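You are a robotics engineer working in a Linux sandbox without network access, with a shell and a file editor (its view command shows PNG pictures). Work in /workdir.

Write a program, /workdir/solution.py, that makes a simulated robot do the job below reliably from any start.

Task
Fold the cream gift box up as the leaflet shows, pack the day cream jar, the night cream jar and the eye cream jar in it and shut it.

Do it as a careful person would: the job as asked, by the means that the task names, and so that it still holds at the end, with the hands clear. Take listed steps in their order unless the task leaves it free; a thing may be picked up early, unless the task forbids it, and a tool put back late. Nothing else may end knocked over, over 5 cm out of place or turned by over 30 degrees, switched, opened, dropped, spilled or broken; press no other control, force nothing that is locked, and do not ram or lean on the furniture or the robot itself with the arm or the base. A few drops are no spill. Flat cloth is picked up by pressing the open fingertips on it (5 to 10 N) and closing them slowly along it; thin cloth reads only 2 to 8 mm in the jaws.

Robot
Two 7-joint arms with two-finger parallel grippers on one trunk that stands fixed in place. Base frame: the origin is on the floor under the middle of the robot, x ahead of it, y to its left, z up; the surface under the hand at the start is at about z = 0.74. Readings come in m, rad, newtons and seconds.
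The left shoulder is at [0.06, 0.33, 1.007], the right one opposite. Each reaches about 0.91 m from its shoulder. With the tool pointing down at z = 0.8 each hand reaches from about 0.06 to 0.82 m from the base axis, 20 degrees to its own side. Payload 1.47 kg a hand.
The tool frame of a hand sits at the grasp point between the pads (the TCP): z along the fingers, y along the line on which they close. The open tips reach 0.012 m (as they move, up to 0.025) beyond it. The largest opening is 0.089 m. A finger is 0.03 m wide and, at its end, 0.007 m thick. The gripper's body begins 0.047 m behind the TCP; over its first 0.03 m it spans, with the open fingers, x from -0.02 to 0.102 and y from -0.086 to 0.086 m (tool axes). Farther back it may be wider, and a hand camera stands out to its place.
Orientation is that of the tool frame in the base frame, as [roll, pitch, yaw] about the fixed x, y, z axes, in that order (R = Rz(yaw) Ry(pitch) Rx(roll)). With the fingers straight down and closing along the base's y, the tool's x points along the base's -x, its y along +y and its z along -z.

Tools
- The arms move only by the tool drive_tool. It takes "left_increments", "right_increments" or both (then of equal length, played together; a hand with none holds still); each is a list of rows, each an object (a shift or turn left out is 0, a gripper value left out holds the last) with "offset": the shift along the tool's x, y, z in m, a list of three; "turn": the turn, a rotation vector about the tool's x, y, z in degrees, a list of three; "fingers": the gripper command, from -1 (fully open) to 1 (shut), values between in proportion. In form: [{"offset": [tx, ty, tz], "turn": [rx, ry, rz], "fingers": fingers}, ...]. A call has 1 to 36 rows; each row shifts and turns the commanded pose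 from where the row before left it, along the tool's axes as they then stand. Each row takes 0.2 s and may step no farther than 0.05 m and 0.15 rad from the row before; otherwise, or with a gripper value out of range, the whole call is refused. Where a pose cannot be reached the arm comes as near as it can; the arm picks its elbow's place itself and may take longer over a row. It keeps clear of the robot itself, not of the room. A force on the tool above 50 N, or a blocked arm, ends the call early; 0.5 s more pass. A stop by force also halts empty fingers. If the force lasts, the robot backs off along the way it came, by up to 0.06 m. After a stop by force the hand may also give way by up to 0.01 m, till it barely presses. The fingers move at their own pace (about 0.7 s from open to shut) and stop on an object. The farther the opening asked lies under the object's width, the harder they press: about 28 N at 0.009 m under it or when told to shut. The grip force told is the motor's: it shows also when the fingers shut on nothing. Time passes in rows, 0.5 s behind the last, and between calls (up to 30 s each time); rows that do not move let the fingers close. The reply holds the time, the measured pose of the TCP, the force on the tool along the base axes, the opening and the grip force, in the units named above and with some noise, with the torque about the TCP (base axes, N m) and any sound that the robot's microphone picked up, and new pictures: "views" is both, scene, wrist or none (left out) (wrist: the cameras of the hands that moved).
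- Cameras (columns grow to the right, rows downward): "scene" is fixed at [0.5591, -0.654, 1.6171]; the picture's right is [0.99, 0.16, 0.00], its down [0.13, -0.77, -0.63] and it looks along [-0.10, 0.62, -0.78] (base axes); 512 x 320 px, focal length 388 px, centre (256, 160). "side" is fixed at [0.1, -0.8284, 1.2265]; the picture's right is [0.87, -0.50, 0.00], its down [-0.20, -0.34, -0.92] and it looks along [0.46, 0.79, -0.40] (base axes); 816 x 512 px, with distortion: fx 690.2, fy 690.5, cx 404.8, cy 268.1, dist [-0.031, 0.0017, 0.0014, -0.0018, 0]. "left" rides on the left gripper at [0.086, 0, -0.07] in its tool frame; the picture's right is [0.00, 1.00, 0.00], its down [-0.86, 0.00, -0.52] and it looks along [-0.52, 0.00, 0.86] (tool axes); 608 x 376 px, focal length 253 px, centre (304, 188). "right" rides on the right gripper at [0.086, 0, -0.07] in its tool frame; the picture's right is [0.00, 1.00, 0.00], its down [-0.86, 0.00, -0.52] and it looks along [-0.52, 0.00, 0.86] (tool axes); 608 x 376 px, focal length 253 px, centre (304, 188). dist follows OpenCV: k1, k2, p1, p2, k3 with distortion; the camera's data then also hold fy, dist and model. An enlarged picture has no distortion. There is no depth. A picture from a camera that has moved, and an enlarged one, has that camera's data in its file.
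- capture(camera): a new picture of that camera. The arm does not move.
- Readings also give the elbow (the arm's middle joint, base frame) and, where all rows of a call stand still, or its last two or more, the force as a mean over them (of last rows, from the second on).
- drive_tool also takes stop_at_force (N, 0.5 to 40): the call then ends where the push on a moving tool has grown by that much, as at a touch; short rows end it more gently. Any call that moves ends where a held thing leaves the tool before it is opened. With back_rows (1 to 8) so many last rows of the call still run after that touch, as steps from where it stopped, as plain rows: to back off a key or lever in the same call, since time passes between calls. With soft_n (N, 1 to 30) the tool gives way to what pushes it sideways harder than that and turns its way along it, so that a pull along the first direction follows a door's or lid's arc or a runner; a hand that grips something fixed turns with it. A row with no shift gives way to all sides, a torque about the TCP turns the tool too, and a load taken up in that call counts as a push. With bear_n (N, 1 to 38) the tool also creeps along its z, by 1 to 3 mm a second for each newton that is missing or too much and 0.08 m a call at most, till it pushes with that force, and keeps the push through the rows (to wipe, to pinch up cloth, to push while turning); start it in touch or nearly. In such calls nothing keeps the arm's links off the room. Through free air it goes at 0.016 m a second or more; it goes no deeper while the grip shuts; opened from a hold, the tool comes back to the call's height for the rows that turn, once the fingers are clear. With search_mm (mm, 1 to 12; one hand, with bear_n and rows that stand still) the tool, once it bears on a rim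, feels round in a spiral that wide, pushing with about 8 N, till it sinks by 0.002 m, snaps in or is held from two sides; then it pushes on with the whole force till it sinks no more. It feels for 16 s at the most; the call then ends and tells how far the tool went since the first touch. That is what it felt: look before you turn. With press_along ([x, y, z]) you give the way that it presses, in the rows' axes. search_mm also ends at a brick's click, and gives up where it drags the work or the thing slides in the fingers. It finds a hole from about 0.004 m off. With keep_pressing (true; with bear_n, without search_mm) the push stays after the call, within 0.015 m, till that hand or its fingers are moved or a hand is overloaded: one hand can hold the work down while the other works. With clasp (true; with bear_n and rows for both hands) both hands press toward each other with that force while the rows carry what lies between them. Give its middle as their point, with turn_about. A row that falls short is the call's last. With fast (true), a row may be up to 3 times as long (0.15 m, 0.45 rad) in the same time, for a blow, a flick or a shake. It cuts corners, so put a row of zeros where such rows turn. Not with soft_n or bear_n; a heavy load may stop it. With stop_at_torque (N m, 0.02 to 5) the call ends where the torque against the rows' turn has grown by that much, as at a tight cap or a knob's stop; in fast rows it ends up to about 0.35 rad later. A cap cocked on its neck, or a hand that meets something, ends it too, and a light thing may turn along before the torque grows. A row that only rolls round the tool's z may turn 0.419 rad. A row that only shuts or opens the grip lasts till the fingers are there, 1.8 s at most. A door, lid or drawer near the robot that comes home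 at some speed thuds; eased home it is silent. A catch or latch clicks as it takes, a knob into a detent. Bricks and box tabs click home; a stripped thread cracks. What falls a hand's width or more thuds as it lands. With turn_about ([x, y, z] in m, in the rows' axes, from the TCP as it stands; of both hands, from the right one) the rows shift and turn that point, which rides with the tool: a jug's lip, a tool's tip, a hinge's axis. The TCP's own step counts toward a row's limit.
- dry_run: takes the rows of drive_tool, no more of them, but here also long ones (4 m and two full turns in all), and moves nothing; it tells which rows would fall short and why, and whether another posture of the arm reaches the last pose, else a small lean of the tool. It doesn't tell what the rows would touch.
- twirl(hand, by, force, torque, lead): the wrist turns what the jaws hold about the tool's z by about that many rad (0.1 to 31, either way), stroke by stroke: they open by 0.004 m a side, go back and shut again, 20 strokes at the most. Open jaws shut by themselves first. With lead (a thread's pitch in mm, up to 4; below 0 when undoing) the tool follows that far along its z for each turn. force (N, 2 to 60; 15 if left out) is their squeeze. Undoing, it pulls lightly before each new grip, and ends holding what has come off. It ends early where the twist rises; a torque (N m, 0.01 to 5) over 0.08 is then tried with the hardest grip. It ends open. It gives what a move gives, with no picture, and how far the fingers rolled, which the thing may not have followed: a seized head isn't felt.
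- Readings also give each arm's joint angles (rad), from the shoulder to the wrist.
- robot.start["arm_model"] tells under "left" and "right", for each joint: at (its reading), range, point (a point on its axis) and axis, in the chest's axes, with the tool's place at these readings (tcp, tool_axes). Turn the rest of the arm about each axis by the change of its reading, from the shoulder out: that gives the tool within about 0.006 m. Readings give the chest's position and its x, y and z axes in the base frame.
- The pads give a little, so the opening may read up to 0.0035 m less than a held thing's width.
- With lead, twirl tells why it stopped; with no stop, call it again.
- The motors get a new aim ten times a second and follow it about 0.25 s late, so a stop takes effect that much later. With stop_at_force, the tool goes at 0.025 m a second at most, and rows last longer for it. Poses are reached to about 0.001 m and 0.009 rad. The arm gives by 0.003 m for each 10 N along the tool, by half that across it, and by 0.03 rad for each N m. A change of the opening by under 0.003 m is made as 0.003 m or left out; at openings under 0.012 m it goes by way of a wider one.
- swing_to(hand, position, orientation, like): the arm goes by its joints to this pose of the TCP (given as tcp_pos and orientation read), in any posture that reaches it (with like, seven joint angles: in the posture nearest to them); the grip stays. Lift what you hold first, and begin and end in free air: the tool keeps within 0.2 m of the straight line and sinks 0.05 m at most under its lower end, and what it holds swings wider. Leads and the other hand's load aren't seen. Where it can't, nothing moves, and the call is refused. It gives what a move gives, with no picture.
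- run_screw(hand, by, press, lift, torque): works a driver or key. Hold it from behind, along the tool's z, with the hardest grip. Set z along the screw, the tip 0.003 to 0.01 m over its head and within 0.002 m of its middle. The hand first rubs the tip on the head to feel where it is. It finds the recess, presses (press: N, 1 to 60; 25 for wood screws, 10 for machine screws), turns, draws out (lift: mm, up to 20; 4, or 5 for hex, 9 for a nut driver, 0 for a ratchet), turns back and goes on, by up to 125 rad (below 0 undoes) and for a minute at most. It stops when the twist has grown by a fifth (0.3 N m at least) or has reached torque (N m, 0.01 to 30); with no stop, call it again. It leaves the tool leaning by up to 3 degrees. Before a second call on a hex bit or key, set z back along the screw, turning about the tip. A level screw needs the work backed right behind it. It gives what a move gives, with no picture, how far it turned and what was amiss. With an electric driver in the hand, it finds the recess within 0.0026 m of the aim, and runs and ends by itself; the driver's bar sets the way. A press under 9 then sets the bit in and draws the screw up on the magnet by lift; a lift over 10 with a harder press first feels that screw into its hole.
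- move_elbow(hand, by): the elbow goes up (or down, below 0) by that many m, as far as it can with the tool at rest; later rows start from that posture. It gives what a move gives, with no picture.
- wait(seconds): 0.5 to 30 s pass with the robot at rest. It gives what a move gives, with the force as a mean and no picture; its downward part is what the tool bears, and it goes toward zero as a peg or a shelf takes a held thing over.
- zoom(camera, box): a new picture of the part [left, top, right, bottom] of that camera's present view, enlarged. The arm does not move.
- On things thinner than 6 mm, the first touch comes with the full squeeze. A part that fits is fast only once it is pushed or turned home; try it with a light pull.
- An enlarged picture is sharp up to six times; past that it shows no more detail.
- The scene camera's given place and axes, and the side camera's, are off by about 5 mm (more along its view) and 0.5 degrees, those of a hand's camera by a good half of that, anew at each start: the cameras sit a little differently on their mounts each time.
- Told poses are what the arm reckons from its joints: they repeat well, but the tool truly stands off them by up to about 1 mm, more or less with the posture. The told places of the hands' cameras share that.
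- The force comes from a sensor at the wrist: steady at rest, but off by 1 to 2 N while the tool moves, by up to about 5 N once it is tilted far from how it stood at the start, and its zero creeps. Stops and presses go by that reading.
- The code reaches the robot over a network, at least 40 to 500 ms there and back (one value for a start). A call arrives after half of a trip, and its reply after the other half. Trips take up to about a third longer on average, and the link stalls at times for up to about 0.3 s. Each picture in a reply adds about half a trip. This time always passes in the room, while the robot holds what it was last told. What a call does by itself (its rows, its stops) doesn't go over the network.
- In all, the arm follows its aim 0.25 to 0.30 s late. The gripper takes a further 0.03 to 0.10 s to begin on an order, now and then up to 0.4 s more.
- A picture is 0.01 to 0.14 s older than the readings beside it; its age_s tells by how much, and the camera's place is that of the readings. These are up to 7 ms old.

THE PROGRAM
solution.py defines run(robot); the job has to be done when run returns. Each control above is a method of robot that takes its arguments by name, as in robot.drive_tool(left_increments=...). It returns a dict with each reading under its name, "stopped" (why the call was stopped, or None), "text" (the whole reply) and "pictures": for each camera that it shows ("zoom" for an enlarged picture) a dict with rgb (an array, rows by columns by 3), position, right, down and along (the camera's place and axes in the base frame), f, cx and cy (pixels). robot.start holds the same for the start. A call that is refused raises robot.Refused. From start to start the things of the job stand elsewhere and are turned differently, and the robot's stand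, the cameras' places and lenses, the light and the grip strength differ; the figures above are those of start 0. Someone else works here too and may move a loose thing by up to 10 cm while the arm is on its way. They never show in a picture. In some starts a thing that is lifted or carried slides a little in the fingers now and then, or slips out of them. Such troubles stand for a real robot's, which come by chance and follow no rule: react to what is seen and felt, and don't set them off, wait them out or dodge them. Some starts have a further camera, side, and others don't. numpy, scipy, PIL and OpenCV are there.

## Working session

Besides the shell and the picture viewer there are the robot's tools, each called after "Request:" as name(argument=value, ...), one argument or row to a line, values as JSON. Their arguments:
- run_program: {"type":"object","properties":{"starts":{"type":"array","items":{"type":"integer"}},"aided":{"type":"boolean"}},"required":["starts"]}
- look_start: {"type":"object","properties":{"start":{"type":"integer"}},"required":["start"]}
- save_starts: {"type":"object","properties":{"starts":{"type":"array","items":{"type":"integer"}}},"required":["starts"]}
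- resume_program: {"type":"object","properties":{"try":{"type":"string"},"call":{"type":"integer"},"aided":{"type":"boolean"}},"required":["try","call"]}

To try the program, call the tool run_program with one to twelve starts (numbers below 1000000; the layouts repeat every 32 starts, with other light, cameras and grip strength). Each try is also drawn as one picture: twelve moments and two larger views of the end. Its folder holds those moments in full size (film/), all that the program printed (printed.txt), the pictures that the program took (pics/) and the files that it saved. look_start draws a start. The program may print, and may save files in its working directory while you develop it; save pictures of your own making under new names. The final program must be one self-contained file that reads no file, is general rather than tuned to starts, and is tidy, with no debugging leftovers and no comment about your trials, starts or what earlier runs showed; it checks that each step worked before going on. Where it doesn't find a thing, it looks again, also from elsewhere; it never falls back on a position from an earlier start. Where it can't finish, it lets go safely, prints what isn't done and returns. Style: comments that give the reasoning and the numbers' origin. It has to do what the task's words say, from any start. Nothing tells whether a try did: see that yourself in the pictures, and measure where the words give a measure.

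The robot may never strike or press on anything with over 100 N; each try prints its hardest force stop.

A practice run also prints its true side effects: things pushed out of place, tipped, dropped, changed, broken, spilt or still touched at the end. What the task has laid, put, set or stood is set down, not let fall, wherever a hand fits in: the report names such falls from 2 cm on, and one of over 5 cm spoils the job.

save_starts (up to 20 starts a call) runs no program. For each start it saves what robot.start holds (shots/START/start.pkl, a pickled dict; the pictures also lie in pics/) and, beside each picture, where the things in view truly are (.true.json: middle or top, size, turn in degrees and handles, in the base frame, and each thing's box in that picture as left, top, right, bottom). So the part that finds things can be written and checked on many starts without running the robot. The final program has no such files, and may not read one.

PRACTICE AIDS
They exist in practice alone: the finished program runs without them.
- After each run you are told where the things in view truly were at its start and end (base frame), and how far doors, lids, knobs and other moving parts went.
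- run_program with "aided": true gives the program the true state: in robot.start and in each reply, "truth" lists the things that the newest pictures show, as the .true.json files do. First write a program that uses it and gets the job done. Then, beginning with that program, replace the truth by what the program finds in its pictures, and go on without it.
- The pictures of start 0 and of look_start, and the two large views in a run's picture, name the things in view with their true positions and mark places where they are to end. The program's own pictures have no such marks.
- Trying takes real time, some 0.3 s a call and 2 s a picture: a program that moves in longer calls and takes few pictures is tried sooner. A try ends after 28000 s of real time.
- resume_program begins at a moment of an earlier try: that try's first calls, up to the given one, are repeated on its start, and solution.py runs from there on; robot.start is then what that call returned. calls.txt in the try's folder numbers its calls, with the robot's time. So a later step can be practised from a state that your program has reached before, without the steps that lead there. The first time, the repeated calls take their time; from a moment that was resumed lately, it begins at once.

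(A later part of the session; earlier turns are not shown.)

```bash
cd /workdir/dev; cat src/c_box.py src/d_vision.py
```

```text
def _mirrored(half):
    return half + [(-u, v) for u, v in reversed(half)]


def _cut_pattern():
    """name -> (parent, a point of the crease, the way outward, outline), measured on the flat blank (mm)."""
    panels = {
        "base": (None, None, None, _mirrored([(91.5, -56.5), (91.5, 56.5)])),
        "front": ("base", (0, -56.5), (0, -1), _mirrored([(92, -99.6), (92, -56.5)])),
        "rim": ("front", (0, -99.6), (0, -1), _mirrored([(92, -106.5), (92, -99.6)])),
        "inner": ("rim", (0, -106.5), (0, -1),
                  _mirrored([(32.5, -146.5), (34, -150.8), (65.5, -150.8), (67, -146.5), (86, -146.5), (89, -106.5)])),
        "back": ("base", (0, 56.5), (0, 1), _mirrored([(91.5, 56.5), (91.5, 99.6)])),
        "lid": ("back", (0, 99.6), (0, 1), _mirrored([(87, 99.6), (87, 202.7)])),
        "flap": ("lid", (0, 202.7), (0, 1), _mirrored([(82.5, 202.7), (70.5, 237)])),
    }
    halves = {
        "side": ("base", (91.5, 0), (1, 0), [(91.5, -53.2), (134.7, -53.2), (134.7, 53.2), (91.5, 53.2)]),
        "front ear": ("side", (0, -53.2), (0, -1), [(95, -53.2), (95, -109.5), (123, -109.5), (133, -89), (133, -53.2)]),
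        "back ear": ("side", (0, 53.2), (0, 1), [(95, 53.2), (133, 53.2), (133, 84), (123, 103.4), (95, 103.4)]),
        "wing": ("lid", (87, 0), (1, 0), [(87, 105), (93, 106), (98.5, 109), (107, 117.5), (115, 129.5), (122, 144),
                                          (122, 182.5), (87, 196)]),
    }
    for end, sign in END.items():
        for name, (parent, crease, way, outline) in halves.items():
            panels[f"{end} {name}"] = (f"{end} side" if parent == "side" else parent, (sign * crease[0], crease[1]),
                                       (sign * way[0], way[1]), [(sign * u, v) for u, v in outline][::sign])
    return panels


END = {"far": 1, "near": -1}
PANELS = _cut_pattern()


def _crease_turn(name, degrees):
    _, crease, way, _ = PANELS[name]
    matrix, pivot = np.eye(4), np.array([*crease, MID])
    matrix[:3, :3] = turn_of(np.array([way[1], -way[0], 0.0]) * math.radians(degrees))
    matrix[:3, 3] = pivot - matrix[:3, :3] @ pivot
    return matrix


@dataclass(frozen=True)
class Box:
    """Where the box lies and how far each crease is folded (degrees); it also serves as a frame.

    The frame counts mm from the middle of the base on the table: v toward the lid, u across and away
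    from the robot. The blank is symmetric in u, so the same moves serve, mirrored, with the lid to
    the left (side +1) or to the right (side -1). The angle "tilt" rears the tray up about the back crease.
    """
    centre: np.ndarray
    lid_angle: float
    side: int = 1
    angles: dict = field(default_factory=dict)

    @property
    def u_angle(self):
        return wrapped(self.lid_angle - 90.0 * self.side)

    @property
    def plane(self):
        return np.column_stack([polar(self.u_angle), polar(self.lid_angle)])

    def angle(self, name):
        return self.angles.get(name, 0.0)

    def bent(self, angles):
        return replace(self, angles={**self.angles, **angles})

    def way(self, u, v, z=0.0):
        return np.array([*(self.plane @ [u, v]), z])

    def point(self, u, v, z=0.0):
        return np.array([*self.centre, TABLE]) + self.way(u, v, z) * MM

    def local(self, point):
        return self.plane.T @ (np.asarray(point)[:2] - self.centre) / MM

    def pose(self, at, heading=0.0, lean=(0.0, 0.0), opening=0.0, pad=None):
        """The pose with the fingertips at `at`, or the lower edge of the pad that lies to the way `pad`."""
        pose = Pose(self.point(*at), self.u_angle + self.side * heading, self.plane @ lean, opening)
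        if pad is not None:
            across = pose.axes[:, 1]
            pose.tip -= across * np.sign(across @ self.way(*pad)) * opening / 2 * MM
        return pose

    def placed(self):
        """For each panel the 3x4 map from the flat blank (mm) to the base frame (m)."""
        frame = np.column_stack([self.way(MM, 0), self.way(0, MM), self.way(0, 0, MM), self.point(0, 0)])
        # Rearing the tray is the same bend of the back crease as raising the back wall.
        angles = {**self.angles, "back": self.angle("back") + self.angle("tilt")}
        maps = {"base": frame @ _crease_turn("back", -self.angle("tilt"))}
        for name, (parent, *_) in PANELS.items():
            if parent:
                maps[name] = maps[parent] @ _crease_turn(name, angles.get(name, 0.0))
        return np.array(list(maps.values()))


class Marks:
    """Points fixed on the panels (mm on the flat blank)."""

    def __init__(self, rows):
        rows = np.array(rows, float)
        self.panel, self.at = rows[:, 0].astype(int), rows[:, 1:3]

    def where(self, maps, depth=MID, shift=0.0):
        flat = np.column_stack([self.at + shift, np.broadcast_to(depth, len(self.at)), np.ones(len(self.at))])
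        return np.einsum("nij,nj->ni", maps[self.panel], flat)


def _marks():
    corners, border, along, cut, area = [], [], [], [], []
    outlines = [np.array(panel[3], np.float32) for panel in PANELS.values()]
    for index, outline in enumerate(outlines):
        corners += [(index, *corner) for corner in outline]
        for a, b in zip(outline, np.roll(outline, -1, 0)):
            length = np.linalg.norm(b - a)
            count = int(length / 6)
            for point in a + np.outer((np.arange(count) + 0.5) / max(count, 1), b - a):
                border.append((index, *point))
                along.append((b - a) / length)
                cut.append(all(cv2.pointPolygonTest(other, tuple(point), True) < -0.1
                               for other in outlines if other is not outline))
        area += [(index, u, v) for u in range(-132, 133, 8) for v in range(-144, 237, 8)
                 if cv2.pointPolygonTest(outline, (u, v), False) > 0]
    return Marks(corners), Marks(border), np.array(along), np.array(cut), Marks(area)


CORNERS, BORDER, BORDER_WAY, BORDER_IS_CUT, AREA = _marks()


class View:
    """One picture of a hand camera, reduced to what doesn't depend on light and colour cast.

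    mount    the error of the camera's told place (mm) and axes (degrees), in its own axes
    warmth   log(red / blue), scaled to 0 on the blue-grey bench and 1 on card; white comes to about 0.75
    light    brightness as a share of the bench's
    """

    def __init__(self, picture, mount):
        self.mount = mount
        self.place = np.array(picture["position"], float)
        self.axes = np.column_stack([picture["right"], picture["down"], picture["along"]])
        self.focal, self.middle = picture["f"], np.array([picture["cx"], picture["cy"]]) - 0.5
        self.rgb = cv2.GaussianBlur(picture["rgb"].astype(np.float32) + 1, (0, 0), 0.6)
        warm, light = np.log(self.rgb[..., 0] / self.rgb[..., 2]), self.rgb.mean(2)
        # The bench is the bluest large thing in view; the black fingers have no colour to go by.
        lit = light > 0.45 * np.percentile(light, 80)
        bench = lit & (abs(warm - np.percentile(warm[lit], 15)) < 0.06)
        self.tint = np.median(self.rgb[bench], axis=0)
        self.warmth = (warm - math.log(self.tint[0] / self.tint[2])) / 0.36
        self.light = light / self.tint.mean()
        black = cv2.morphologyEx(np.uint8(self.light < 0.45), cv2.MORPH_OPEN, np.ones((9, 9), np.uint8))
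        self.hidden = cv2.dilate(black, np.ones((9, 9), np.uint8)) > 0
        self.warmth[self.hidden] = np.nan
        # Thin dark lines: the open flutes of a cut edge.
        self.dark = np.clip(cv2.morphologyEx(np.log(self.light), cv2.MORPH_BLACKHAT, np.ones((7, 7), np.uint8)), 0, 0.5) * 2
        # +1 on card, -1 on the bench, 0 on white and grey things and where nothing is seen.
        self.evidence = np.nan_to_num(np.interp(self.warmth, [0.25, 0.5, 0.75, 0.95], [-1, 0, 0, 1])).astype(np.float32)

    def project(self, points):
        local = ((points - self.place) @ self.axes - self.mount[:3] * MM) @ turn_of(np.radians(self.mount[3:]))
        return local[..., :2] / np.maximum(local[..., 2:], 0.01) * self.focal + self.middle

    @staticmethod
    def read(image, pixels, outside=np.nan):
        pixels = np.float32(pixels).reshape(len(pixels), -1, 2) if len(pixels) else np.zeros((1, 1, 2), np.float32)
        return cv2.remap(image, pixels, None, cv2.INTER_LINEAR, borderValue=(outside,) * 4)

    def silhouette(self, maps, scale=1):
        mask = np.zeros(np.multiply(self.light.shape, scale), np.uint8)
        faces = [self.project(CORNERS.where(maps, depth)) for depth in (0.0, CARD)]
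        for index in range(len(maps)):
            pixels = np.vstack([face[CORNERS.panel == index] for face in faces])
            cv2.fillConvexPoly(mask, cv2.convexHull(np.int32(((pixels + 0.5) * scale - 0.5) * 16)), 1, shift=4)
        return mask

    def outline(self, box, reach):
        """Match the box's outline to the steps from card to bench within `reach` pixels of it.

        Gives the border marks used, their depth in the card, their normals, the steps' places, and
        the share of the outline that the picture bears out.
        """
        maps = box.placed()
        covered = self.silhouette(maps, 3)
        faces = np.array([self.project(BORDER.where(maps, depth)) for depth in (0.0, CARD)])
        tangent = self.project(BORDER.where(maps, CARD, BORDER_WAY)) - faces[1]
        normal = tangent[:, ::-1] * [1, -1] / np.linalg.norm(tangent, axis=1, keepdims=True)
        mark = np.tile(np.arange(len(normal)), 2)
        normal = np.vstack([normal, -normal])
        upper = np.einsum("ni,ni->n", faces[1, mark] - faces[0, mark], normal) > 0
        start = faces[upper.astype(int), mark]
        beyond = start[:, None] + normal[:, None] * np.array([1.2, 2.5, 4.0])[:, None]
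        free = self.read(covered, beyond * 3 + 1, 1).max(1) == 0
        mark, normal, upper, start = mark[free], normal[free], upper[free], start[free]
        if not len(mark):
            return mark, upper, normal, start, np.zeros(0)
        offsets = np.arange(-reach - 2, reach + 2.1, 0.5)
        line = self.read(self.warmth, start[:, None] + normal[:, None] * offsets[:, None])
        inside, outside = line[:, 4:-5], line[:, 5:-4]
        step = (inside >= 0.5) & (outside < 0.5) & (line[:, :-9] > 0.7) & (abs(line[:, 9:]) < 0.3)
        places = np.where(step, offsets[4:-5] + 0.5 * (inside - 0.5) / np.maximum(inside - outside, 1e-6), np.inf)
        found = places[np.arange(len(mark)), abs(places).argmin(1)]
        inner, outer = self.read(self.evidence, start[:, None] + normal[:, None] * np.array([[-3.0], [3.0]]), 0.0).T
        verdicts = np.where(abs(found) < 2, 1.0, np.where((inner < -0.5) | (outer > 0.5), 0.0, np.nan))
        hit = np.isfinite(found)
        return (mark[hit], upper[hit] * CARD, normal[hit], start[hit] + normal[hit] * found[hit, None],
                verdicts[np.isfinite(verdicts)])


def fit(views, box, creases=(), mounts=(), reaches=(12, 8, 5, 3, 3)):
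    """Draw the box's place, the named creases and the given camera mounts onto the outlines in the views."""
    first = box
    # What the pictures leave open stays near its start: 15 degrees for a crease; the mounts' spread is the maker's.
    spread = np.array([100.0] * 3 + [15.0] * len(creases) + ([3.0] * 3 + [0.3] * 3) * len(mounts))

    def apply(values):
        for index, mount in enumerate(mounts):
            mount[:] = values[3 + len(creases):][6 * index:6 * index + 6]
        moved = replace(first, centre=first.centre + values[:2] * MM, lid_angle=wrapped(first.lid_angle + values[2]))
        return moved.bent({name: first.angle(name) + change for name, change in zip(creases, values[3:])})

    def misses(values, matches, softness):
        maps = apply(values).placed()
        faces = [BORDER.where(maps, depth) for depth in (0.0, CARD)]
        gaps = [np.einsum("ni,ni->n", view.project(np.where(depth[:, None] > 0, faces[1][mark], faces[0][mark])) - found, normal)
                for view, (mark, depth, normal, found, _) in zip(views, matches)]
        gaps = np.concatenate(gaps) / softness
        return np.concatenate([np.sign(gaps) * np.sqrt(np.log1p(gaps ** 2)) * softness, values / spread])

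    values = np.concatenate([np.zeros(3 + len(creases)), *mounts])
    for reach in reaches:
        matches = [view.outline(box, reach) for view in views]
        values = least_squares(misses, values, args=(matches, reach / 3), x_scale=spread, max_nfev=8).x
        box = apply(values)
    return box


def agreement(views, box):
    """The share of the box's outline that the views bear out; NaN if they show too little of it."""
    verdicts = np.concatenate([view.outline(box, 3)[4] for view in views])
    return verdicts.mean() if len(verdicts) >= 40 else math.nan


CELL = 5.0
GRID = np.stack(np.meshgrid(np.arange(0.05, 1.1, CELL * MM), np.arange(-0.7, 0.7, CELL * MM), indexing="ij"), -1)


def level(xy, height):
    return np.concatenate([xy, np.full((*xy.shape[:-1], 1), TABLE + height * MM)], -1)


def search(views, box, turns):
    """Find the box anywhere on the bench: slide it, layer by layer, over what the views show at each height."""
    marks = AREA.where(replace(box, centre=np.zeros(2), lid_angle=0.0).placed())
    layers = np.round((marks[:, 2] - TABLE) / 0.015).astype(int)
    evidence = {}
    for layer in set(layers):
        seen = np.array([view.read(view.evidence, view.project(level(GRID, CARD + 15 * layer)), 0.0) for view in views])
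        # One view of bare bench proves that nothing is there.
        evidence[layer] = np.where(seen.min(0) < -0.5, -1.0, seen.max(0)).astype(np.float32)
    best = (-np.inf, box)
    for angle in box.lid_angle + np.asarray(turns):
        cells = np.int32(np.round(marks[:, :2] @ [polar(angle), polar(angle + 90)] / (CELL * MM))) + 55
        score = 0.0
        for layer, shown in evidence.items():
            kernel = np.zeros((111, 111), np.float32)
            np.add.at(kernel, tuple(cells[layers == layer].T), 1.0)
            score = score + cv2.filter2D(shown, -1, kernel, borderType=cv2.BORDER_CONSTANT)
        if score.max() > best[0]:
            best = score.max(), replace(box, centre=GRID.reshape(-1, 2)[score.argmax()], lid_angle=wrapped(angle))
    return best[1]


def scan(views, box, crease, angles):
    """The angle at which a panel best fills the card in the views and its cut edge lies on a dark line."""
    own = list(PANELS).index("base" if crease == "tilt" else crease)
    edge = (BORDER.panel == own) & BORDER_IS_CUT & crease.endswith(("side", "ear", "wing", "flap"))
    # An area mark stands for 64 square mm, some 45 pixels from the usual distance.
    size = 45.0 * np.sum(AREA.panel == own)
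    scores = []
    for angle in angles:
        maps = box.bent({crease: angle}).placed()
        score = 0.0
        for view in views:
            score += view.evidence[view.silhouette(maps) > 0].sum() / size
            if edge.any():
                score += view.read(view.dark, view.project(BORDER.where(maps)[edge]), 0.0).mean()
        scores.append(score)
    return box.bent({crease: float(angles[np.argmax(scores)])})


def lid_angle_by_print(views, box):
    """The lid's angle at which two views agree on the print on it, and how well they do (up to 1)."""
    u, v = np.meshgrid(np.arange(-70.0, 70), np.arange(120.0, 195))
    flat = np.stack([u, v, 0 * u, 0 * u + 1], -1)
    matches = []
    for angle in np.arange(60, 100, 0.5):
        points = flat @ box.bent({"lid": angle}).placed()[list(PANELS).index("lid")].T
        a, b = (view.read(view.light, view.project(points), 1.0) for view in views)
        a, b = (cv2.GaussianBlur(c, (0, 0), 1.5) - cv2.GaussianBlur(c, (0, 0), 5) for c in (a, b))
        matches.append(((a * b).sum() / math.sqrt((a * a).sum() * (b * b).sum() + 1e-12), angle))
    return max(matches)[::-1]


JAR_RADIUS, JAR_HEIGHT = 21.0, 24.0
# The way from white to each lid's colour (gold, dark blue, pink) in log(red / green) and log(green / blue), and how
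# far along it that colour begins: blue has to be bluer than the bench, which lies 0.2 that way.
JARS = {"day": ((0.25, 0.97), 0.15), "night": ((-0.64, -0.77), 0.28), "eye": ((0.93, -0.37), 0.1)}


def find_jar(views, name, near=(0.55, 0.0), span=(400, 600)):
    """The middle of the named jar within `span` mm of `near`, or None.

    Its top is a white label, 30 mm across, in a metallic ring. Where the ring glares white as well,
    the jar shows as a bright disc with the lid's colour round it.
    """
    ranges = (middle + np.arange(-half - 30, half + 30, 1.5) * MM for middle, half in zip(near, span))
    grid = np.stack(np.meshgrid(*ranges, indexing="ij"), -1)
    x, y = np.mgrid[-19:20, -19:20] * 1.5
    radius, sector = np.hypot(x, y), np.int32((np.arctan2(y, x) / math.pi + 1) * 3) % 6

    def mean(image, inner, outer, part=True):
        mask = (radius > inner) & (radius < outer) & part
        return cv2.filter2D(image, -1, np.float32(mask / mask.sum()), borderType=cv2.BORDER_CONSTANT)

    finds, (way, least) = [], JARS[name]
    for view in views:
        logs = np.log(view.rgb / view.tint)
        hue = logs[..., :2] - logs[..., 1:] - 0.14
        strength, along = np.linalg.norm(hue, axis=2), hue @ way
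        images = (np.clip((along - least) / 0.15, 0, 1) * (along > 0.88 * strength),
                  np.clip((0.2 - strength) / 0.1, 0, 1) * (view.light > 0.9),
                  view.light > 1.3)
        pixels = view.project(level(grid, JAR_HEIGHT))
        colour, white, bright = (view.read(np.float32(image), pixels, 0.0) for image in images)
        parts = np.array([mean(colour, 16, 20, sector == k) for k in range(6)])
        ringed = np.minimum(parts.mean(0), parts.min(0) + 0.5) * mean(white, 9, 14)
        glaring = (mean(bright, 15, 20) - 2 * mean(bright, 22, 28)) * np.minimum(mean(colour, 15, 28) / 0.1, 1) * mean(bright, 0, 14)
        score = np.maximum(ringed, 0.8 * glaring)
        if score.max() > 0.45:
            peak = grid.reshape(-1, 2)[score.argmax()]
            weight = np.maximum(score - 0.8 * score.max(), 0) * (np.linalg.norm(grid - peak, axis=2) < 0.01)
            # The clearest and nearest view measures best.
            finds.append((score.max() / np.linalg.norm(view.place - level(peak, 0)), np.average(grid.reshape(-1, 2), 0, weight.ravel())))
    return max(finds, key=lambda find: find[0])[1] if finds else None


def stamp(mask, polygon):
    """Fill a polygon (base frame, m) in a mask laid out like GRID."""
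    cells = (np.asarray(polygon)[:, :2] - GRID[0, 0]) / (CELL * MM)
    cv2.fillConvexPoly(mask, cv2.convexHull(np.int32(cells[:, ::-1] * 16)), 1, shift=4)


def footprint(box):
    mask, corners = np.zeros(GRID.shape[:2], np.uint8), CORNERS.where(box.placed())
    for index in range(len(PANELS)):
        stamp(mask, corners[CORNERS.panel == index])
    return mask


def distances(mask):
    """For each cell the distance to the nearest marked one (mm)."""
    return cv2.distanceTransform(np.uint8(mask == 0), cv2.DIST_L2, cv2.DIST_MASK_PRECISE) * CELL


def lookup(image, points):
    cells = np.int32(np.round((np.asarray(points)[..., :2] - GRID[0, 0]) / (CELL * MM)))
    return image[tuple(np.moveaxis(np.clip(cells, 0, np.subtract(image.shape, 1)), -1, 0))]


class Bench:
    """edge: the x of the bench's front edge; room: each cell's distance (mm) from whatever else stands there or wasn't seen."""

    def __init__(self, views, box, jars):
        warmth = np.array([view.read(view.warmth, view.project(level(GRID, 0.0))) for view in views])
        bare = cv2.morphologyEx(np.uint8(np.any(abs(warmth) < 0.22, 0)), cv2.MORPH_OPEN, np.ones((3, 3), np.uint8))
        # The edge runs along y. Counted toward the robot, it is the last row in which more bench shows
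        # than floor, whose warmth lies between 0.3 and 0.6.
        middle = warmth[:, :, abs(GRID[0, :, 1]) < 0.45]
        lead = (abs(middle) < 0.17).sum((0, 2)) - ((middle > 0.2) & (middle < 0.65)).sum((0, 2))
        row = lead.argmax()
        while row > 0 and lead[row - 1] > 20:
            row -= 1
        self.edge = GRID[row, 0, 0]
        free = (bare > 0) | (GRID[..., 0] < self.edge + 0.015) | (distances(footprint(box)) < 15)
        for jar in jars:
            free |= np.linalg.norm(GRID - jar, axis=2) < 0.05
        self.room = distances(cv2.morphologyEx(np.uint8(~free), cv2.MORPH_OPEN, np.ones((5, 5), np.uint8)))
```

```bash
cd /workdir/dev; cat src/e_plan.py; sed -n 1,330p src/f_job.py
```

```text
REACH = 0.70
PIVOT = (0.0, 44.0)
WORK_ZONE = _mirrored([(30, -220), (150, -105), (165, 0), (150, 180), (30, 288)])
GRIP_HEIGHT = 8.0
# Outermost points of the open hand: along the tool's x, outward from the pad, and above the fingertips (mm).
HAND_MARKS = [(-15, 0, 0), (15, 0, 0), (-15, 6.3, 0), (0, 6.3, 0), (15, 6.3, 0), (-7.5, 13.5, 8.5), (7.5, 13.5, 8.5),
              (0, 22, 38), (0, 33, 52), (-14, 42, 68), (14, 42, 68), (-25, 15, 68), (-25, -20, 68), (36, 15, 68),
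              (70, -15, 75), (102, -15, 75), (-53, -15, 95)]


def hand_points(pose):
    marks = np.array([(x, sign * (pose.opening / 2 + y), -up) for x, y, up in HAND_MARKS for sign in (1, -1)])
    return pose.tip + marks @ pose.axes.T * MM


def workplace(bench, side):
    """Where to fold: the long axis along y, each end before one hand, 0.16 m or more in from the bench's edge.

    The far hand needs 0.26 m beyond the middle; as far as that allows, the box goes out to x = 0.52, well within reach.
    """
    for x in np.arange(0.52, bench.edge + 0.16, -0.005):
        place = Box(np.array([x, -0.04 * side]), 90.0 * side, side)
        if lookup(bench.room, [place.point(165, v) for v in range(-200, 301, 50)]).min() > 95:
            return place
    return Box(np.array([bench.edge + 0.16, -0.04 * side]), 90.0 * side, side)


def slide_way(box, goal):
    """The blank's way to the goal: back from the leaflet first, then across, and the turn last, where there is room."""
    start, end = box.point(*PIVOT)[:2], goal.point(*PIVOT)[:2]
    turn = wrapped(goal.lid_angle - box.lid_angle)
    keys = np.array([[*start, 0], [min(start[0], end[0]), start[1], 0], [*end, 0], [*end, turn]])
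    way = [box]
    for a, b in zip(keys, keys[1:]):
        count = math.ceil(max(np.linalg.norm(b[:2] - a[:2]) / 0.01, abs(b[2] - a[2]) / 3))
        for x, y, turned in np.linspace(a, b, count + 1)[1:]:
            angle = box.lid_angle + turned
            way.append(replace(box, centre=np.array([x, y]) - PIVOT[1] * MM * polar(angle), lid_angle=angle))
    return way


def choose_clasp(hands, bench, way):
    """Two pads on opposite edges hold the blank's place and turn: on its ends, or on its sides for a long turn.

    Gives hand -> a function of the box, the pad's gap from the edge and its height (mm) to the hand's pose.
    """
    def pad(edge, outward, heading):
        at, outward = np.array(edge, float), np.array(outward, float)
        # Leaning by 5 degrees keeps the other finger 5 mm up, clear of the card.
        return lambda box, gap, z: box.pose((*(at + gap * outward), z), heading, 5 * outward, 60, outward)

    def possible(hand, pose):
        points = hand_points(pose)
        # The leaflet leans back, so what is higher has more room. Half a fingertip on the bench is enough.
        room = lookup(bench.room, points) + np.minimum(0.3 * (points[:, 2] - TABLE) / MM, 15)
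        return room.min() > 15 and pose.tip[0] > bench.edge + 0.015 and hand.reach(pose) < REACH and abs(pose.heading) < 91

    def length(clasp):
        """How many stations of the way this hold can go."""
        return next((index for index, box in enumerate(way)
                     if not all(possible(hand, grip(box, 8, 0)) for hand, grip in clasp.items())), len(way))

    box = way[0]
    across = -90.0 * box.side * np.sign(box.u_angle)
    clasps = []
    for pads in ([pad((0, 237), (0, 1), 0), pad((0, -146.5), (0, -1), 0)],
                 [pad((134.7, 25), (1, 0), across), pad((-134.7, 25), (-1, 0), across)]):
        pads.sort(key=lambda grip: -grip(box, 0, 0).tip[1])
        clasps.append(dict(zip(hands, pads)))
    best = max(clasps, key=length)
    if length(best) < min(4, len(way)):
        raise Failure("there is no room to take hold of the blank")
    return best, way[:length(best)]


def keep_out(place, way=(), clasp=None):
    """For each cell the distance (mm) from where the card and the low parts of the hands will go."""
    mask = np.zeros(GRID.shape[:2], np.uint8)
    stamp(mask, [place.point(*corner) for corner in WORK_ZONE])
    for box in way:
        mask |= footprint(box)
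        for grip in clasp.values():
            points = hand_points(grip(box, 10, 0))
            stamp(mask, points[points[:, 2] < TABLE + 0.05])
    return distances(mask)


def parking_spot(hand, bench, clearance, jar, others):
    """The nearest place for a jar that is out of the way, in easy reach and leaves room for the fingers."""
    reach = np.linalg.norm(GRID - hand.shoulder, axis=2)
    good = ((clearance > JAR_RADIUS + 25) & (bench.room > 70) & (GRID[..., 0] > bench.edge + 0.07)
            & (reach > 0.28) & (reach < 0.62) & (GRID[..., 1] * hand.side > 0))
    for other in others:
        good &= np.linalg.norm(GRID - other, axis=2) > 0.09
    if not good.any():
        raise Failure("there is no free place for a jar")
    return GRID[good][np.linalg.norm(GRID[good] - jar, axis=1).argmin()]


def jar_grip(hand, bench, box, jar, others):
    """The grip with most room round it. Far out the hand pitches toward its shoulder, about the line of its jaws."""
    maps = box.placed()
    rims = [level(other + JAR_RADIUS * MM * np.array([polar(a) for a in range(0, 360, 15)]), JAR_HEIGHT) for other in others]
    things = np.vstack([BORDER.where(maps), AREA.where(maps), *rims])
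    grips = []
    for heading in range(-75, 76, 15):
        for pitch in (0, 10, 20, 30):
            for opening in (66.0, 54.0):
                pose = Pose(level(jar, GRIP_HEIGHT + 0.1 * pitch), heading, -pitch * polar(heading), opening)
                points = hand_points(pose)
                # The hand comes down from above, so whatever stands as high as one of its parts, or higher, is in the way.
                gaps = np.linalg.norm(points[:, None, :2] - things[:, :2], axis=2) / MM
                room = min(gaps[things[:, 2] > points[:, 2:] - 0.004].min(initial=99), lookup(bench.room, points).min() + 5)
                if room > 2 and hand.reach(pose) < REACH:
                    grips.append((min(room, 15) + 0.7 * opening - 0.03 * abs(heading) - pitch, pose))
    if not grips:
        raise Failure("a jar stands where the fingers can't get at it")
    return max(grips, key=lambda grip: grip[0])[1]


TRANSIT = 170.0
SURVEY = [((0.57, 0.20, 1.00), 0, (0, 0)), ((0.60, 0.20, 1.03), 0, (-35, 0)), ((0.56, 0.17, 1.00), -80, (-6, 35))]
SURVEY_WIDER = [((0.50, 0.40, 1.00), 0, (0, 0)), ((0.62, 0.36, 1.03), 0, (-25, 0))]
TRAY = {"front": 89.5, "rim": 82, "inner": 97, "far side": 89, "near side": 89, "far front ear": 90, "near front ear": 90}
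SLOTS = {"day": -48.0, "night": 0.0, "eye": 48.0}
SLOT_V = 2.5


def shut_tip(point, normal, lean):
    """Where (v, z) shut fingers, leaning toward the lid by `lean`, just touch a face at `point` from the side of `normal`."""
    corners = np.array([sign * out * polar(-lean) + up * polar(90 - lean) for sign in (1, -1) for out, up in ((6.3, 0), (13.5, 8.5))])
    return point - (corners @ normal).min() * normal


class Job:
    def __init__(self, robot):
        self.arms = Arms(robot)
        self.box = self.bench = self.place = None
        self.jars = {}
        self.slack = 0.0

    @property
    def lid_hand(self):
        return self.arms.left if self.box.side > 0 else self.arms.right

    @property
    def front_hand(self):
        return self.arms.right if self.box.side > 0 else self.arms.left

    # ---- getting about

    @staticmethod
    def raised(hand, pose):
        """The pose lifted above all card; less high where the arm is nearly at full stretch."""
        return pose.at_height(max((pose.tip[2] - TABLE) / MM, np.interp(hand.reach(pose), [0.67, REACH], [TRANSIT, 110])))

    def in_lane(self, hand, pose):
        """The pose drawn back to the hand's own side; the hands change places only by these lanes."""
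        middle = self.place.centre[1] if self.place else 0.0
        outward = max(hand.side * (middle - pose.tip[1]) / MM + 130, 0.0)
        return self.raised(hand, pose.shifted([0, hand.side * outward, 0]))

    def travel(self, goals):
        """Up, out to the lanes, along them, and across to above each goal."""
        self.arms.move({hand: [self.raised(hand, hand.aim), self.in_lane(hand, hand.aim)] for hand in goals})
        self.arms.move({hand: [self.in_lane(hand, pose)] for hand, pose in goals.items()})
        self.arms.move({hand: [self.raised(hand, pose)] for hand, pose in goals.items()})

    def alone(self, hand, pose):
        """Bring one hand over a pose, and the other out of its way."""
        other = self.arms.left if hand is self.arms.right else self.arms.right
        self.travel({hand: pose, other: Pose(np.array([0.50, 0.36 * other.side, 0.96]), 0.0, np.zeros(2), WIDEST)})

    def withdraw(self):
        """Let go of whatever is held, and back both hands out the way they point."""
        arms = self.arms
        arms.trust_readings(*arms.hands)
        for hand in arms.hands:
            try:
                if arms.opening(hand) > hand.aim.opening + 4:
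                    arms.go(hand, replace(hand.aim, opening=min(arms.opening(hand) + 14, WIDEST)))
                if hand.aim.tip[2] < TABLE + TRANSIT * MM:
                    arms.go(hand, hand.aim.shifted(-45 * hand.aim.axes[:, 2]), step=10)
            except Failure as why:
                print(f"The {hand.name} hand can't back out: {why}")

    # ---- looking

    def views(self, *hands):
        return [View(self.arms.picture(hand), hand.mount) for hand in hands or self.arms.hands]

    def look_round(self, poses):
        """Both cameras' views from each pose; the right hand mirrors the left."""
        views = []
        for tip, heading, lean in poses:
            goals = {hand: Pose(np.multiply(tip, [1, hand.side, 1]), heading * hand.side, np.multiply(lean, [1.0, hand.side]), WIDEST)
                     for hand in self.arms.hands}
            if views:
                self.arms.move({hand: [pose] for hand, pose in goals.items()})
            else:
                self.travel(goals)
            views += self.views()
        return views

    def survey(self):
        """Find the blank, the jars and the free bench. The blank, seen from several sides, also shows how the cameras sit."""
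        arms = self.arms
        views = [View(arms.reply["pictures"][hand.name], hand.mount) for hand in arms.hands if hand.name in arms.reply["pictures"]]
        for hand in arms.hands:
            arms.swing(hand, Pose(np.array([0.56, 0.2 * hand.side, 1.0]), 0.0, np.zeros(2), WIDEST))
        for poses in (SURVEY, SURVEY, SURVEY + SURVEY_WIDER):
            views += self.look_round(poses)
            box = fit(views, search(views, Box(np.zeros(2), 0.0), range(0, 360, 4)))
            box = fit(views, box, mounts=[hand.mount for hand in arms.hands], reaches=(6, 4, 3, 3))
            # Views that disagree mean that the blank was moved in between.
            if agreement(views, box) > 0.9 and not any(agreement([view], box) < 0.8 for view in views):
                break
            views = []
            for hand in arms.hands:
                hand.mount[:] = 0
        else:
            raise Failure("the flat blank isn't to be seen")
        self.box = replace(box, side=1 if box.lid_angle > 0 else -1)
        self.spot_jars(views)
        for name in JARS:
            if name not in self.jars:
                self.seek_jar(name)
        self.bench = Bench(views, self.box, self.jars.values())
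        self.place = workplace(self.bench, self.box.side)

    def spot_jars(self, views):
        for name in JARS:
            found = find_jar(views, name)
            if found is not None:
                self.jars[name] = found

    def seek_jar(self, name):
        for poses in (SURVEY[:1] + SURVEY_WIDER, SURVEY[1:]):
            found = find_jar(self.look_round(poses), name)
            if found is not None:
                self.jars[name] = found
                return
        raise Failure(f"the {name} cream jar isn't to be seen standing on the bench")

    @staticmethod
    def measure(views, box, doubtful):
        for angles in (np.arange(0, 121, 6), np.arange(0, 121, 2)):
            for crease in doubtful:
                box = scan(views, box, crease, angles)
            box = fit(views, box, [crease for crease in ("far side", "near side", "front", "tilt", "back") if 12 < box.angle(crease) < 87])
        return box

    def look(self, *doubtful, hands=None):
        """Measure the box anew from over both its ends, and with it the creases that may have changed."""
        for u, height in ((30, 215), (-10, 260)):
            self.travel({hand: self.place.pose((u, 170 if hand is self.lid_hand else -130, height), opening=WIDEST)
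                         for hand in hands or self.arms.hands})
            views = self.views(*hands or ())
            box = self.measure(views, self.box, doubtful)
            if not agreement(views, box) > 0.85:
                box = self.measure(views, search(views, self.box, range(0, 360, 4)), doubtful)
            if agreement(views, box) > 0.75:
                self.box = box
                self.spot_jars(views)
                return views
        raise Failure("the box isn't to be seen in the shape it should have")

    def hover(self, goals, height=110.0):
        """Bring the hands over their poses and make sure, before they go down, that nobody has moved the box."""
        self.travel(goals)
        self.arms.move({hand: [pose.at_height(height)] for hand, pose in goals.items()})
        views = self.views(*goals)
        seen = fit(views, self.box)
        if agreement(views, seen) < 0.6 or np.linalg.norm(seen.centre - self.box.centre) > 0.006:
            raise Failure("the box has been moved")

    # ---- touching

    def hold(self, hand, pose, newtons, against=(0.0, 0.0)):
        """Press shut fingers on the card and leave them pressing."""
        arms = self.arms
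        arms.go(hand, *[pose.shifted([0, 0, above]) for above in (12, 6, 1.5)])
        # As the arm gives, its tip creeps away from the shoulder by about 0.3 mm a newton: aim back by as much.
        home = hand.shoulder - pose.tip[:2]
        pull = np.array([*(home / np.linalg.norm(home) * 0.3 * newtons + against), 0.0])
        arms.go(hand, *[hand.aim.shifted(pull * share) for share in (0, 0, 0.2, 0.4, 0.6, 0.8, 1, 1, 1, 1)],
                bear_n=newtons, press_along=(pose.axes.T @ [0, 0, -1]).tolist(), keep_pressing=True)

    def release(self, hand):
        self.arms.go(hand, hand.aim.shifted([0, 0, 16]), step=4)
        self.arms.trust_readings(hand)
        self.arms.go(hand, hand.aim.at_height(110))

    def touch_table(self, hand, pose):
        """Set a pad down beside the card; gives the height (mm) at which this arm reads the table."""
        arms = self.arms
        arms.go(hand, *[pose.shifted([0, 0, above]) for above in (14, 7, 3)])
        arms.trust_readings(hand)
        arms.go(hand, pose.shifted([0, 0, -1]), step=2)
        height = (arms.measured(hand).tip[2] - pose.tip[2]) / MM
        if height > 2:
            raise Failure("a finger came down on something")
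        return height

    def lift(self, worker, holder, rest, pad, length, preload, top=50):
        """Raise a flat panel by its edge: pushed against it, the pad has friction enough to take it up.

        pad(r, z) is the worker's pose with its pad r mm outward of the crease. The arm gives by `preload` mm,
        which makes about 13 N. Gives how much farther out than seen the edge was felt.
        """
        arms = self.arms
        self.hover({holder: rest, worker: pad(length + 7, 0)})
        outward = (pad(1, 0).tip - pad(0, 0).tip) / MM
        self.hold(holder, rest, 25, 4 * outward[:2])
        floor = self.touch_table(worker, pad(length + 7, 0)) - 0.4
        arms.go(worker, pad(length, floor), pad(length - 6, floor), step=4)
        off = (arms.measured(worker).tip - pad(length, 0).tip) @ outward / MM + 1.0
        if off < -3:
            off = 0.0  # the panel is up already, and the pad met no edge
        radius = length - preload
        arms.go(worker, pad(off + radius, floor), step=3)
        arms.go(worker, *[pad(*(radius * polar(a) + [off, floor])) for a in range(5, top + 1, 5)])
        return off

    # ---- the jars

    def others(self, name):
        return [jar for other, jar in self.jars.items() if other != name]

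    def jar_hand(self, name):
        return self.arms.left if self.jars[name][1] > self.place.centre[1] else self.arms.right

    def in_slot(self, name):
        return bool(np.all(abs(self.box.local(self.jars[name]) - [SLOTS[name], SLOT_V]) < [6, 12]))

    def approach(self, name):
        """Come down over a jar, looking twice on the way, since it may be moved meanwhile. Gives the hand and the grip."""
        sought = False
        for _ in range(5):
            hand, seen = self.jar_hand(name), False
            grip = jar_grip(hand, self.bench, self.box, self.jars[name], self.others(name))
            self.alone(hand, grip)
            for height in (110, 50):
                self.arms.go(hand, grip.at_height(height))
                found = find_jar(self.views(hand), name, self.jars[name], (150, 150))
                if found is not None:
                    self.jars[name], seen = found, True
                    if np.linalg.norm(found - grip.tip[:2]) > 0.01:
                        break
                    grip = replace(grip, tip=np.array([*found, grip.tip[2]]))
            else:
                if seen or sought:
                    return hand, grip
                self.seek_jar(name)
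                sought = True
        raise Failure(f"the {name} cream jar doesn't stay where it is seen")

    def pick(self, name):
        arms = self.arms
        hand, grip = self.approach(name)
        arms.go(hand, grip.at_height(32))
        if arms.go(hand, grip, step=8, stop_at_force=8):
            raise Failure("a finger came down on something")
        # 12 mm under the jar's width: the full squeeze.
        arms.go(hand, replace(grip, opening=30.0))
        if not 35 < arms.opening(hand) < 46:
            raise Failure(f"the {name} cream jar isn't in the fingers")
        return hand, hand.aim

    def carry(self, name, hand, way, put):
        """Carry the held jar low, so that a slip does no harm, and set it down at `put`."""
        arms, start = self.arms, hand.aim
        corners = np.array([pose.tip[:2] for pose in (start, *way, put)])
        line = np.vstack([np.linspace(a, b, 30) for a, b in zip(corners, corners[1:])])
        crowded = any(np.linalg.norm(line - other, axis=1).min() < 0.055 for other in self.others(name)
                      if abs(self.box.local(other)).max() > 75)
        # 18 mm up the fingertips pass over the other jars, 32 mm up the jar itself does.
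        low = TABLE + (GRIP_HEIGHT + (32 if crowded else 18)) * MM
        way = [replace(pose, tip=np.array([*pose.tip[:2], max(pose.tip[2], low)])) for pose in (start, *way, put)]
        try:
            arms.go(hand, *way, step=25, carrying=True)
            arms.go(hand, put.shifted([0, 0, 8]), put.shifted([0, 0, 3]), put, step=10, carrying=True)
            if arms.opening(hand) < 35:
                raise Failure(f"the {name} cream jar slipped out")
        except Failure:
            if arms.opening(hand) > 35:
                arms.go(hand, hand.aim.at_height(GRIP_HEIGHT), stop_at_force=4)
            raise
        finally:
            self.jars[name] = hand.aim.tip[:2]
        arms.go(hand, replace(put, opening=52.0))
        arms.go(hand, hand.aim.shifted([0, 0, 25]), step=12)

    def park(self, name, clearance):
        hand, grip = self.pick(name)
        spot = parking_spot(hand, self.bench, clearance, self.jars[name], self.others(name))
        self.carry(name, hand, [], replace(grip, tip=np.array([*spot, grip.tip[2] + 0.3 * MM])))

    def clear(self, clearance):
        """Set aside the jars that stand in the way; tells whether there were any."""
        cramped = [name for name, jar in self.jars.items() if lookup(clearance, jar) < JAR_RADIUS + 10]
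        for name in sorted(cramped, key=lambda name: -abs(self.jars[name][1])):
            self.park(name, clearance)
        return bool(cramped)

    def pack(self, name):
        hand, grip = self.pick(name)
        box, (u, v) = self.box, self.box.local(self.jars[name])
        if grip.lean.any():
            # Taken with a pitched hand it would go in askew: bring it nearer first.
            spot = parking_spot(hand, self.bench, keep_out(self.place), self.jars[name], self.others(name))
            return self.carry(name, hand, [], replace(grip, tip=np.array([*spot, grip.tip[2] + 0.3 * MM])))
        # The walls are 46 mm high; the jar rises only beside them, and clears them by 8 mm.
        over, slot = GRIP_HEIGHT + 54, SLOTS[name]
        if abs(u) < 92 and abs(v) < 57:
            way = [(u, v, over)]
        elif hand is self.front_hand:
            way = [(u, min(v, -105), 0), (slot, -105, 0), (slot, -95, over)]
        else:
            # Round the far side of the lid, which stands open between this hand and the tray.
            way = [(u, max(v, 250), 0), (155, 250, 0), (155, 100, 0), (128, 40, 0), (120, 30, over)]
        way = [box.pose(at, opening=grip.opening) for at in (*way, (slot, SLOT_V, over))]
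        self.carry(name, hand, way, box.pose((slot, SLOT_V, GRIP_HEIGHT + CARD + 0.3), opening=grip.opening))

    # ---- the box

    def placed(self):
        return (np.linalg.norm(self.box.centre - self.place.centre) < 0.012
                and abs(wrapped(self.box.lid_angle - self.place.lid_angle)) < 4)

    def place_blank(self):
        arms, box = self.arms, self.box
        way = slide_way(box, self.place)
        clasp, part = choose_clasp(arms.hands, self.bench, way)
        if self.clear(keep_out(self.place, way, clasp)):
            return
        self.hover({hand: pad(box, 8, 0) for hand, pad in clasp.items()}, 35)
        floor = {hand: self.touch_table(hand, pad(box, 8, 0)) - 0.1 for hand, pad in clasp.items()}
        # 2.5 mm of overlap a side makes about 4 N: a sure hold, and far from buckling the card.
        arms.move({hand: [pad(box, -2.5, floor[hand])] for hand, pad in clasp.items()}, step=2)
        arms.move({hand: [pad(at, -2.5, floor[hand]) for at in part] for hand, pad in clasp.items()})
        self.box = replace(part[-1], lid_angle=wrapped(part[-1].lid_angle))
        arms.move({hand: [pad(part[-1], 5, floor[hand]), pad(part[-1], 6, 12)] for hand, pad in clasp.items()}, step=4)

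    def bend_over(self, worker, pad, off, radius, top, seconds):
        """Go on from a lifted panel to `top` degrees, stay there, and let it spring back."""
        def arc(a):
            r, z = radius * polar(a) + MID * polar(a - 90) + [off, MID]
```

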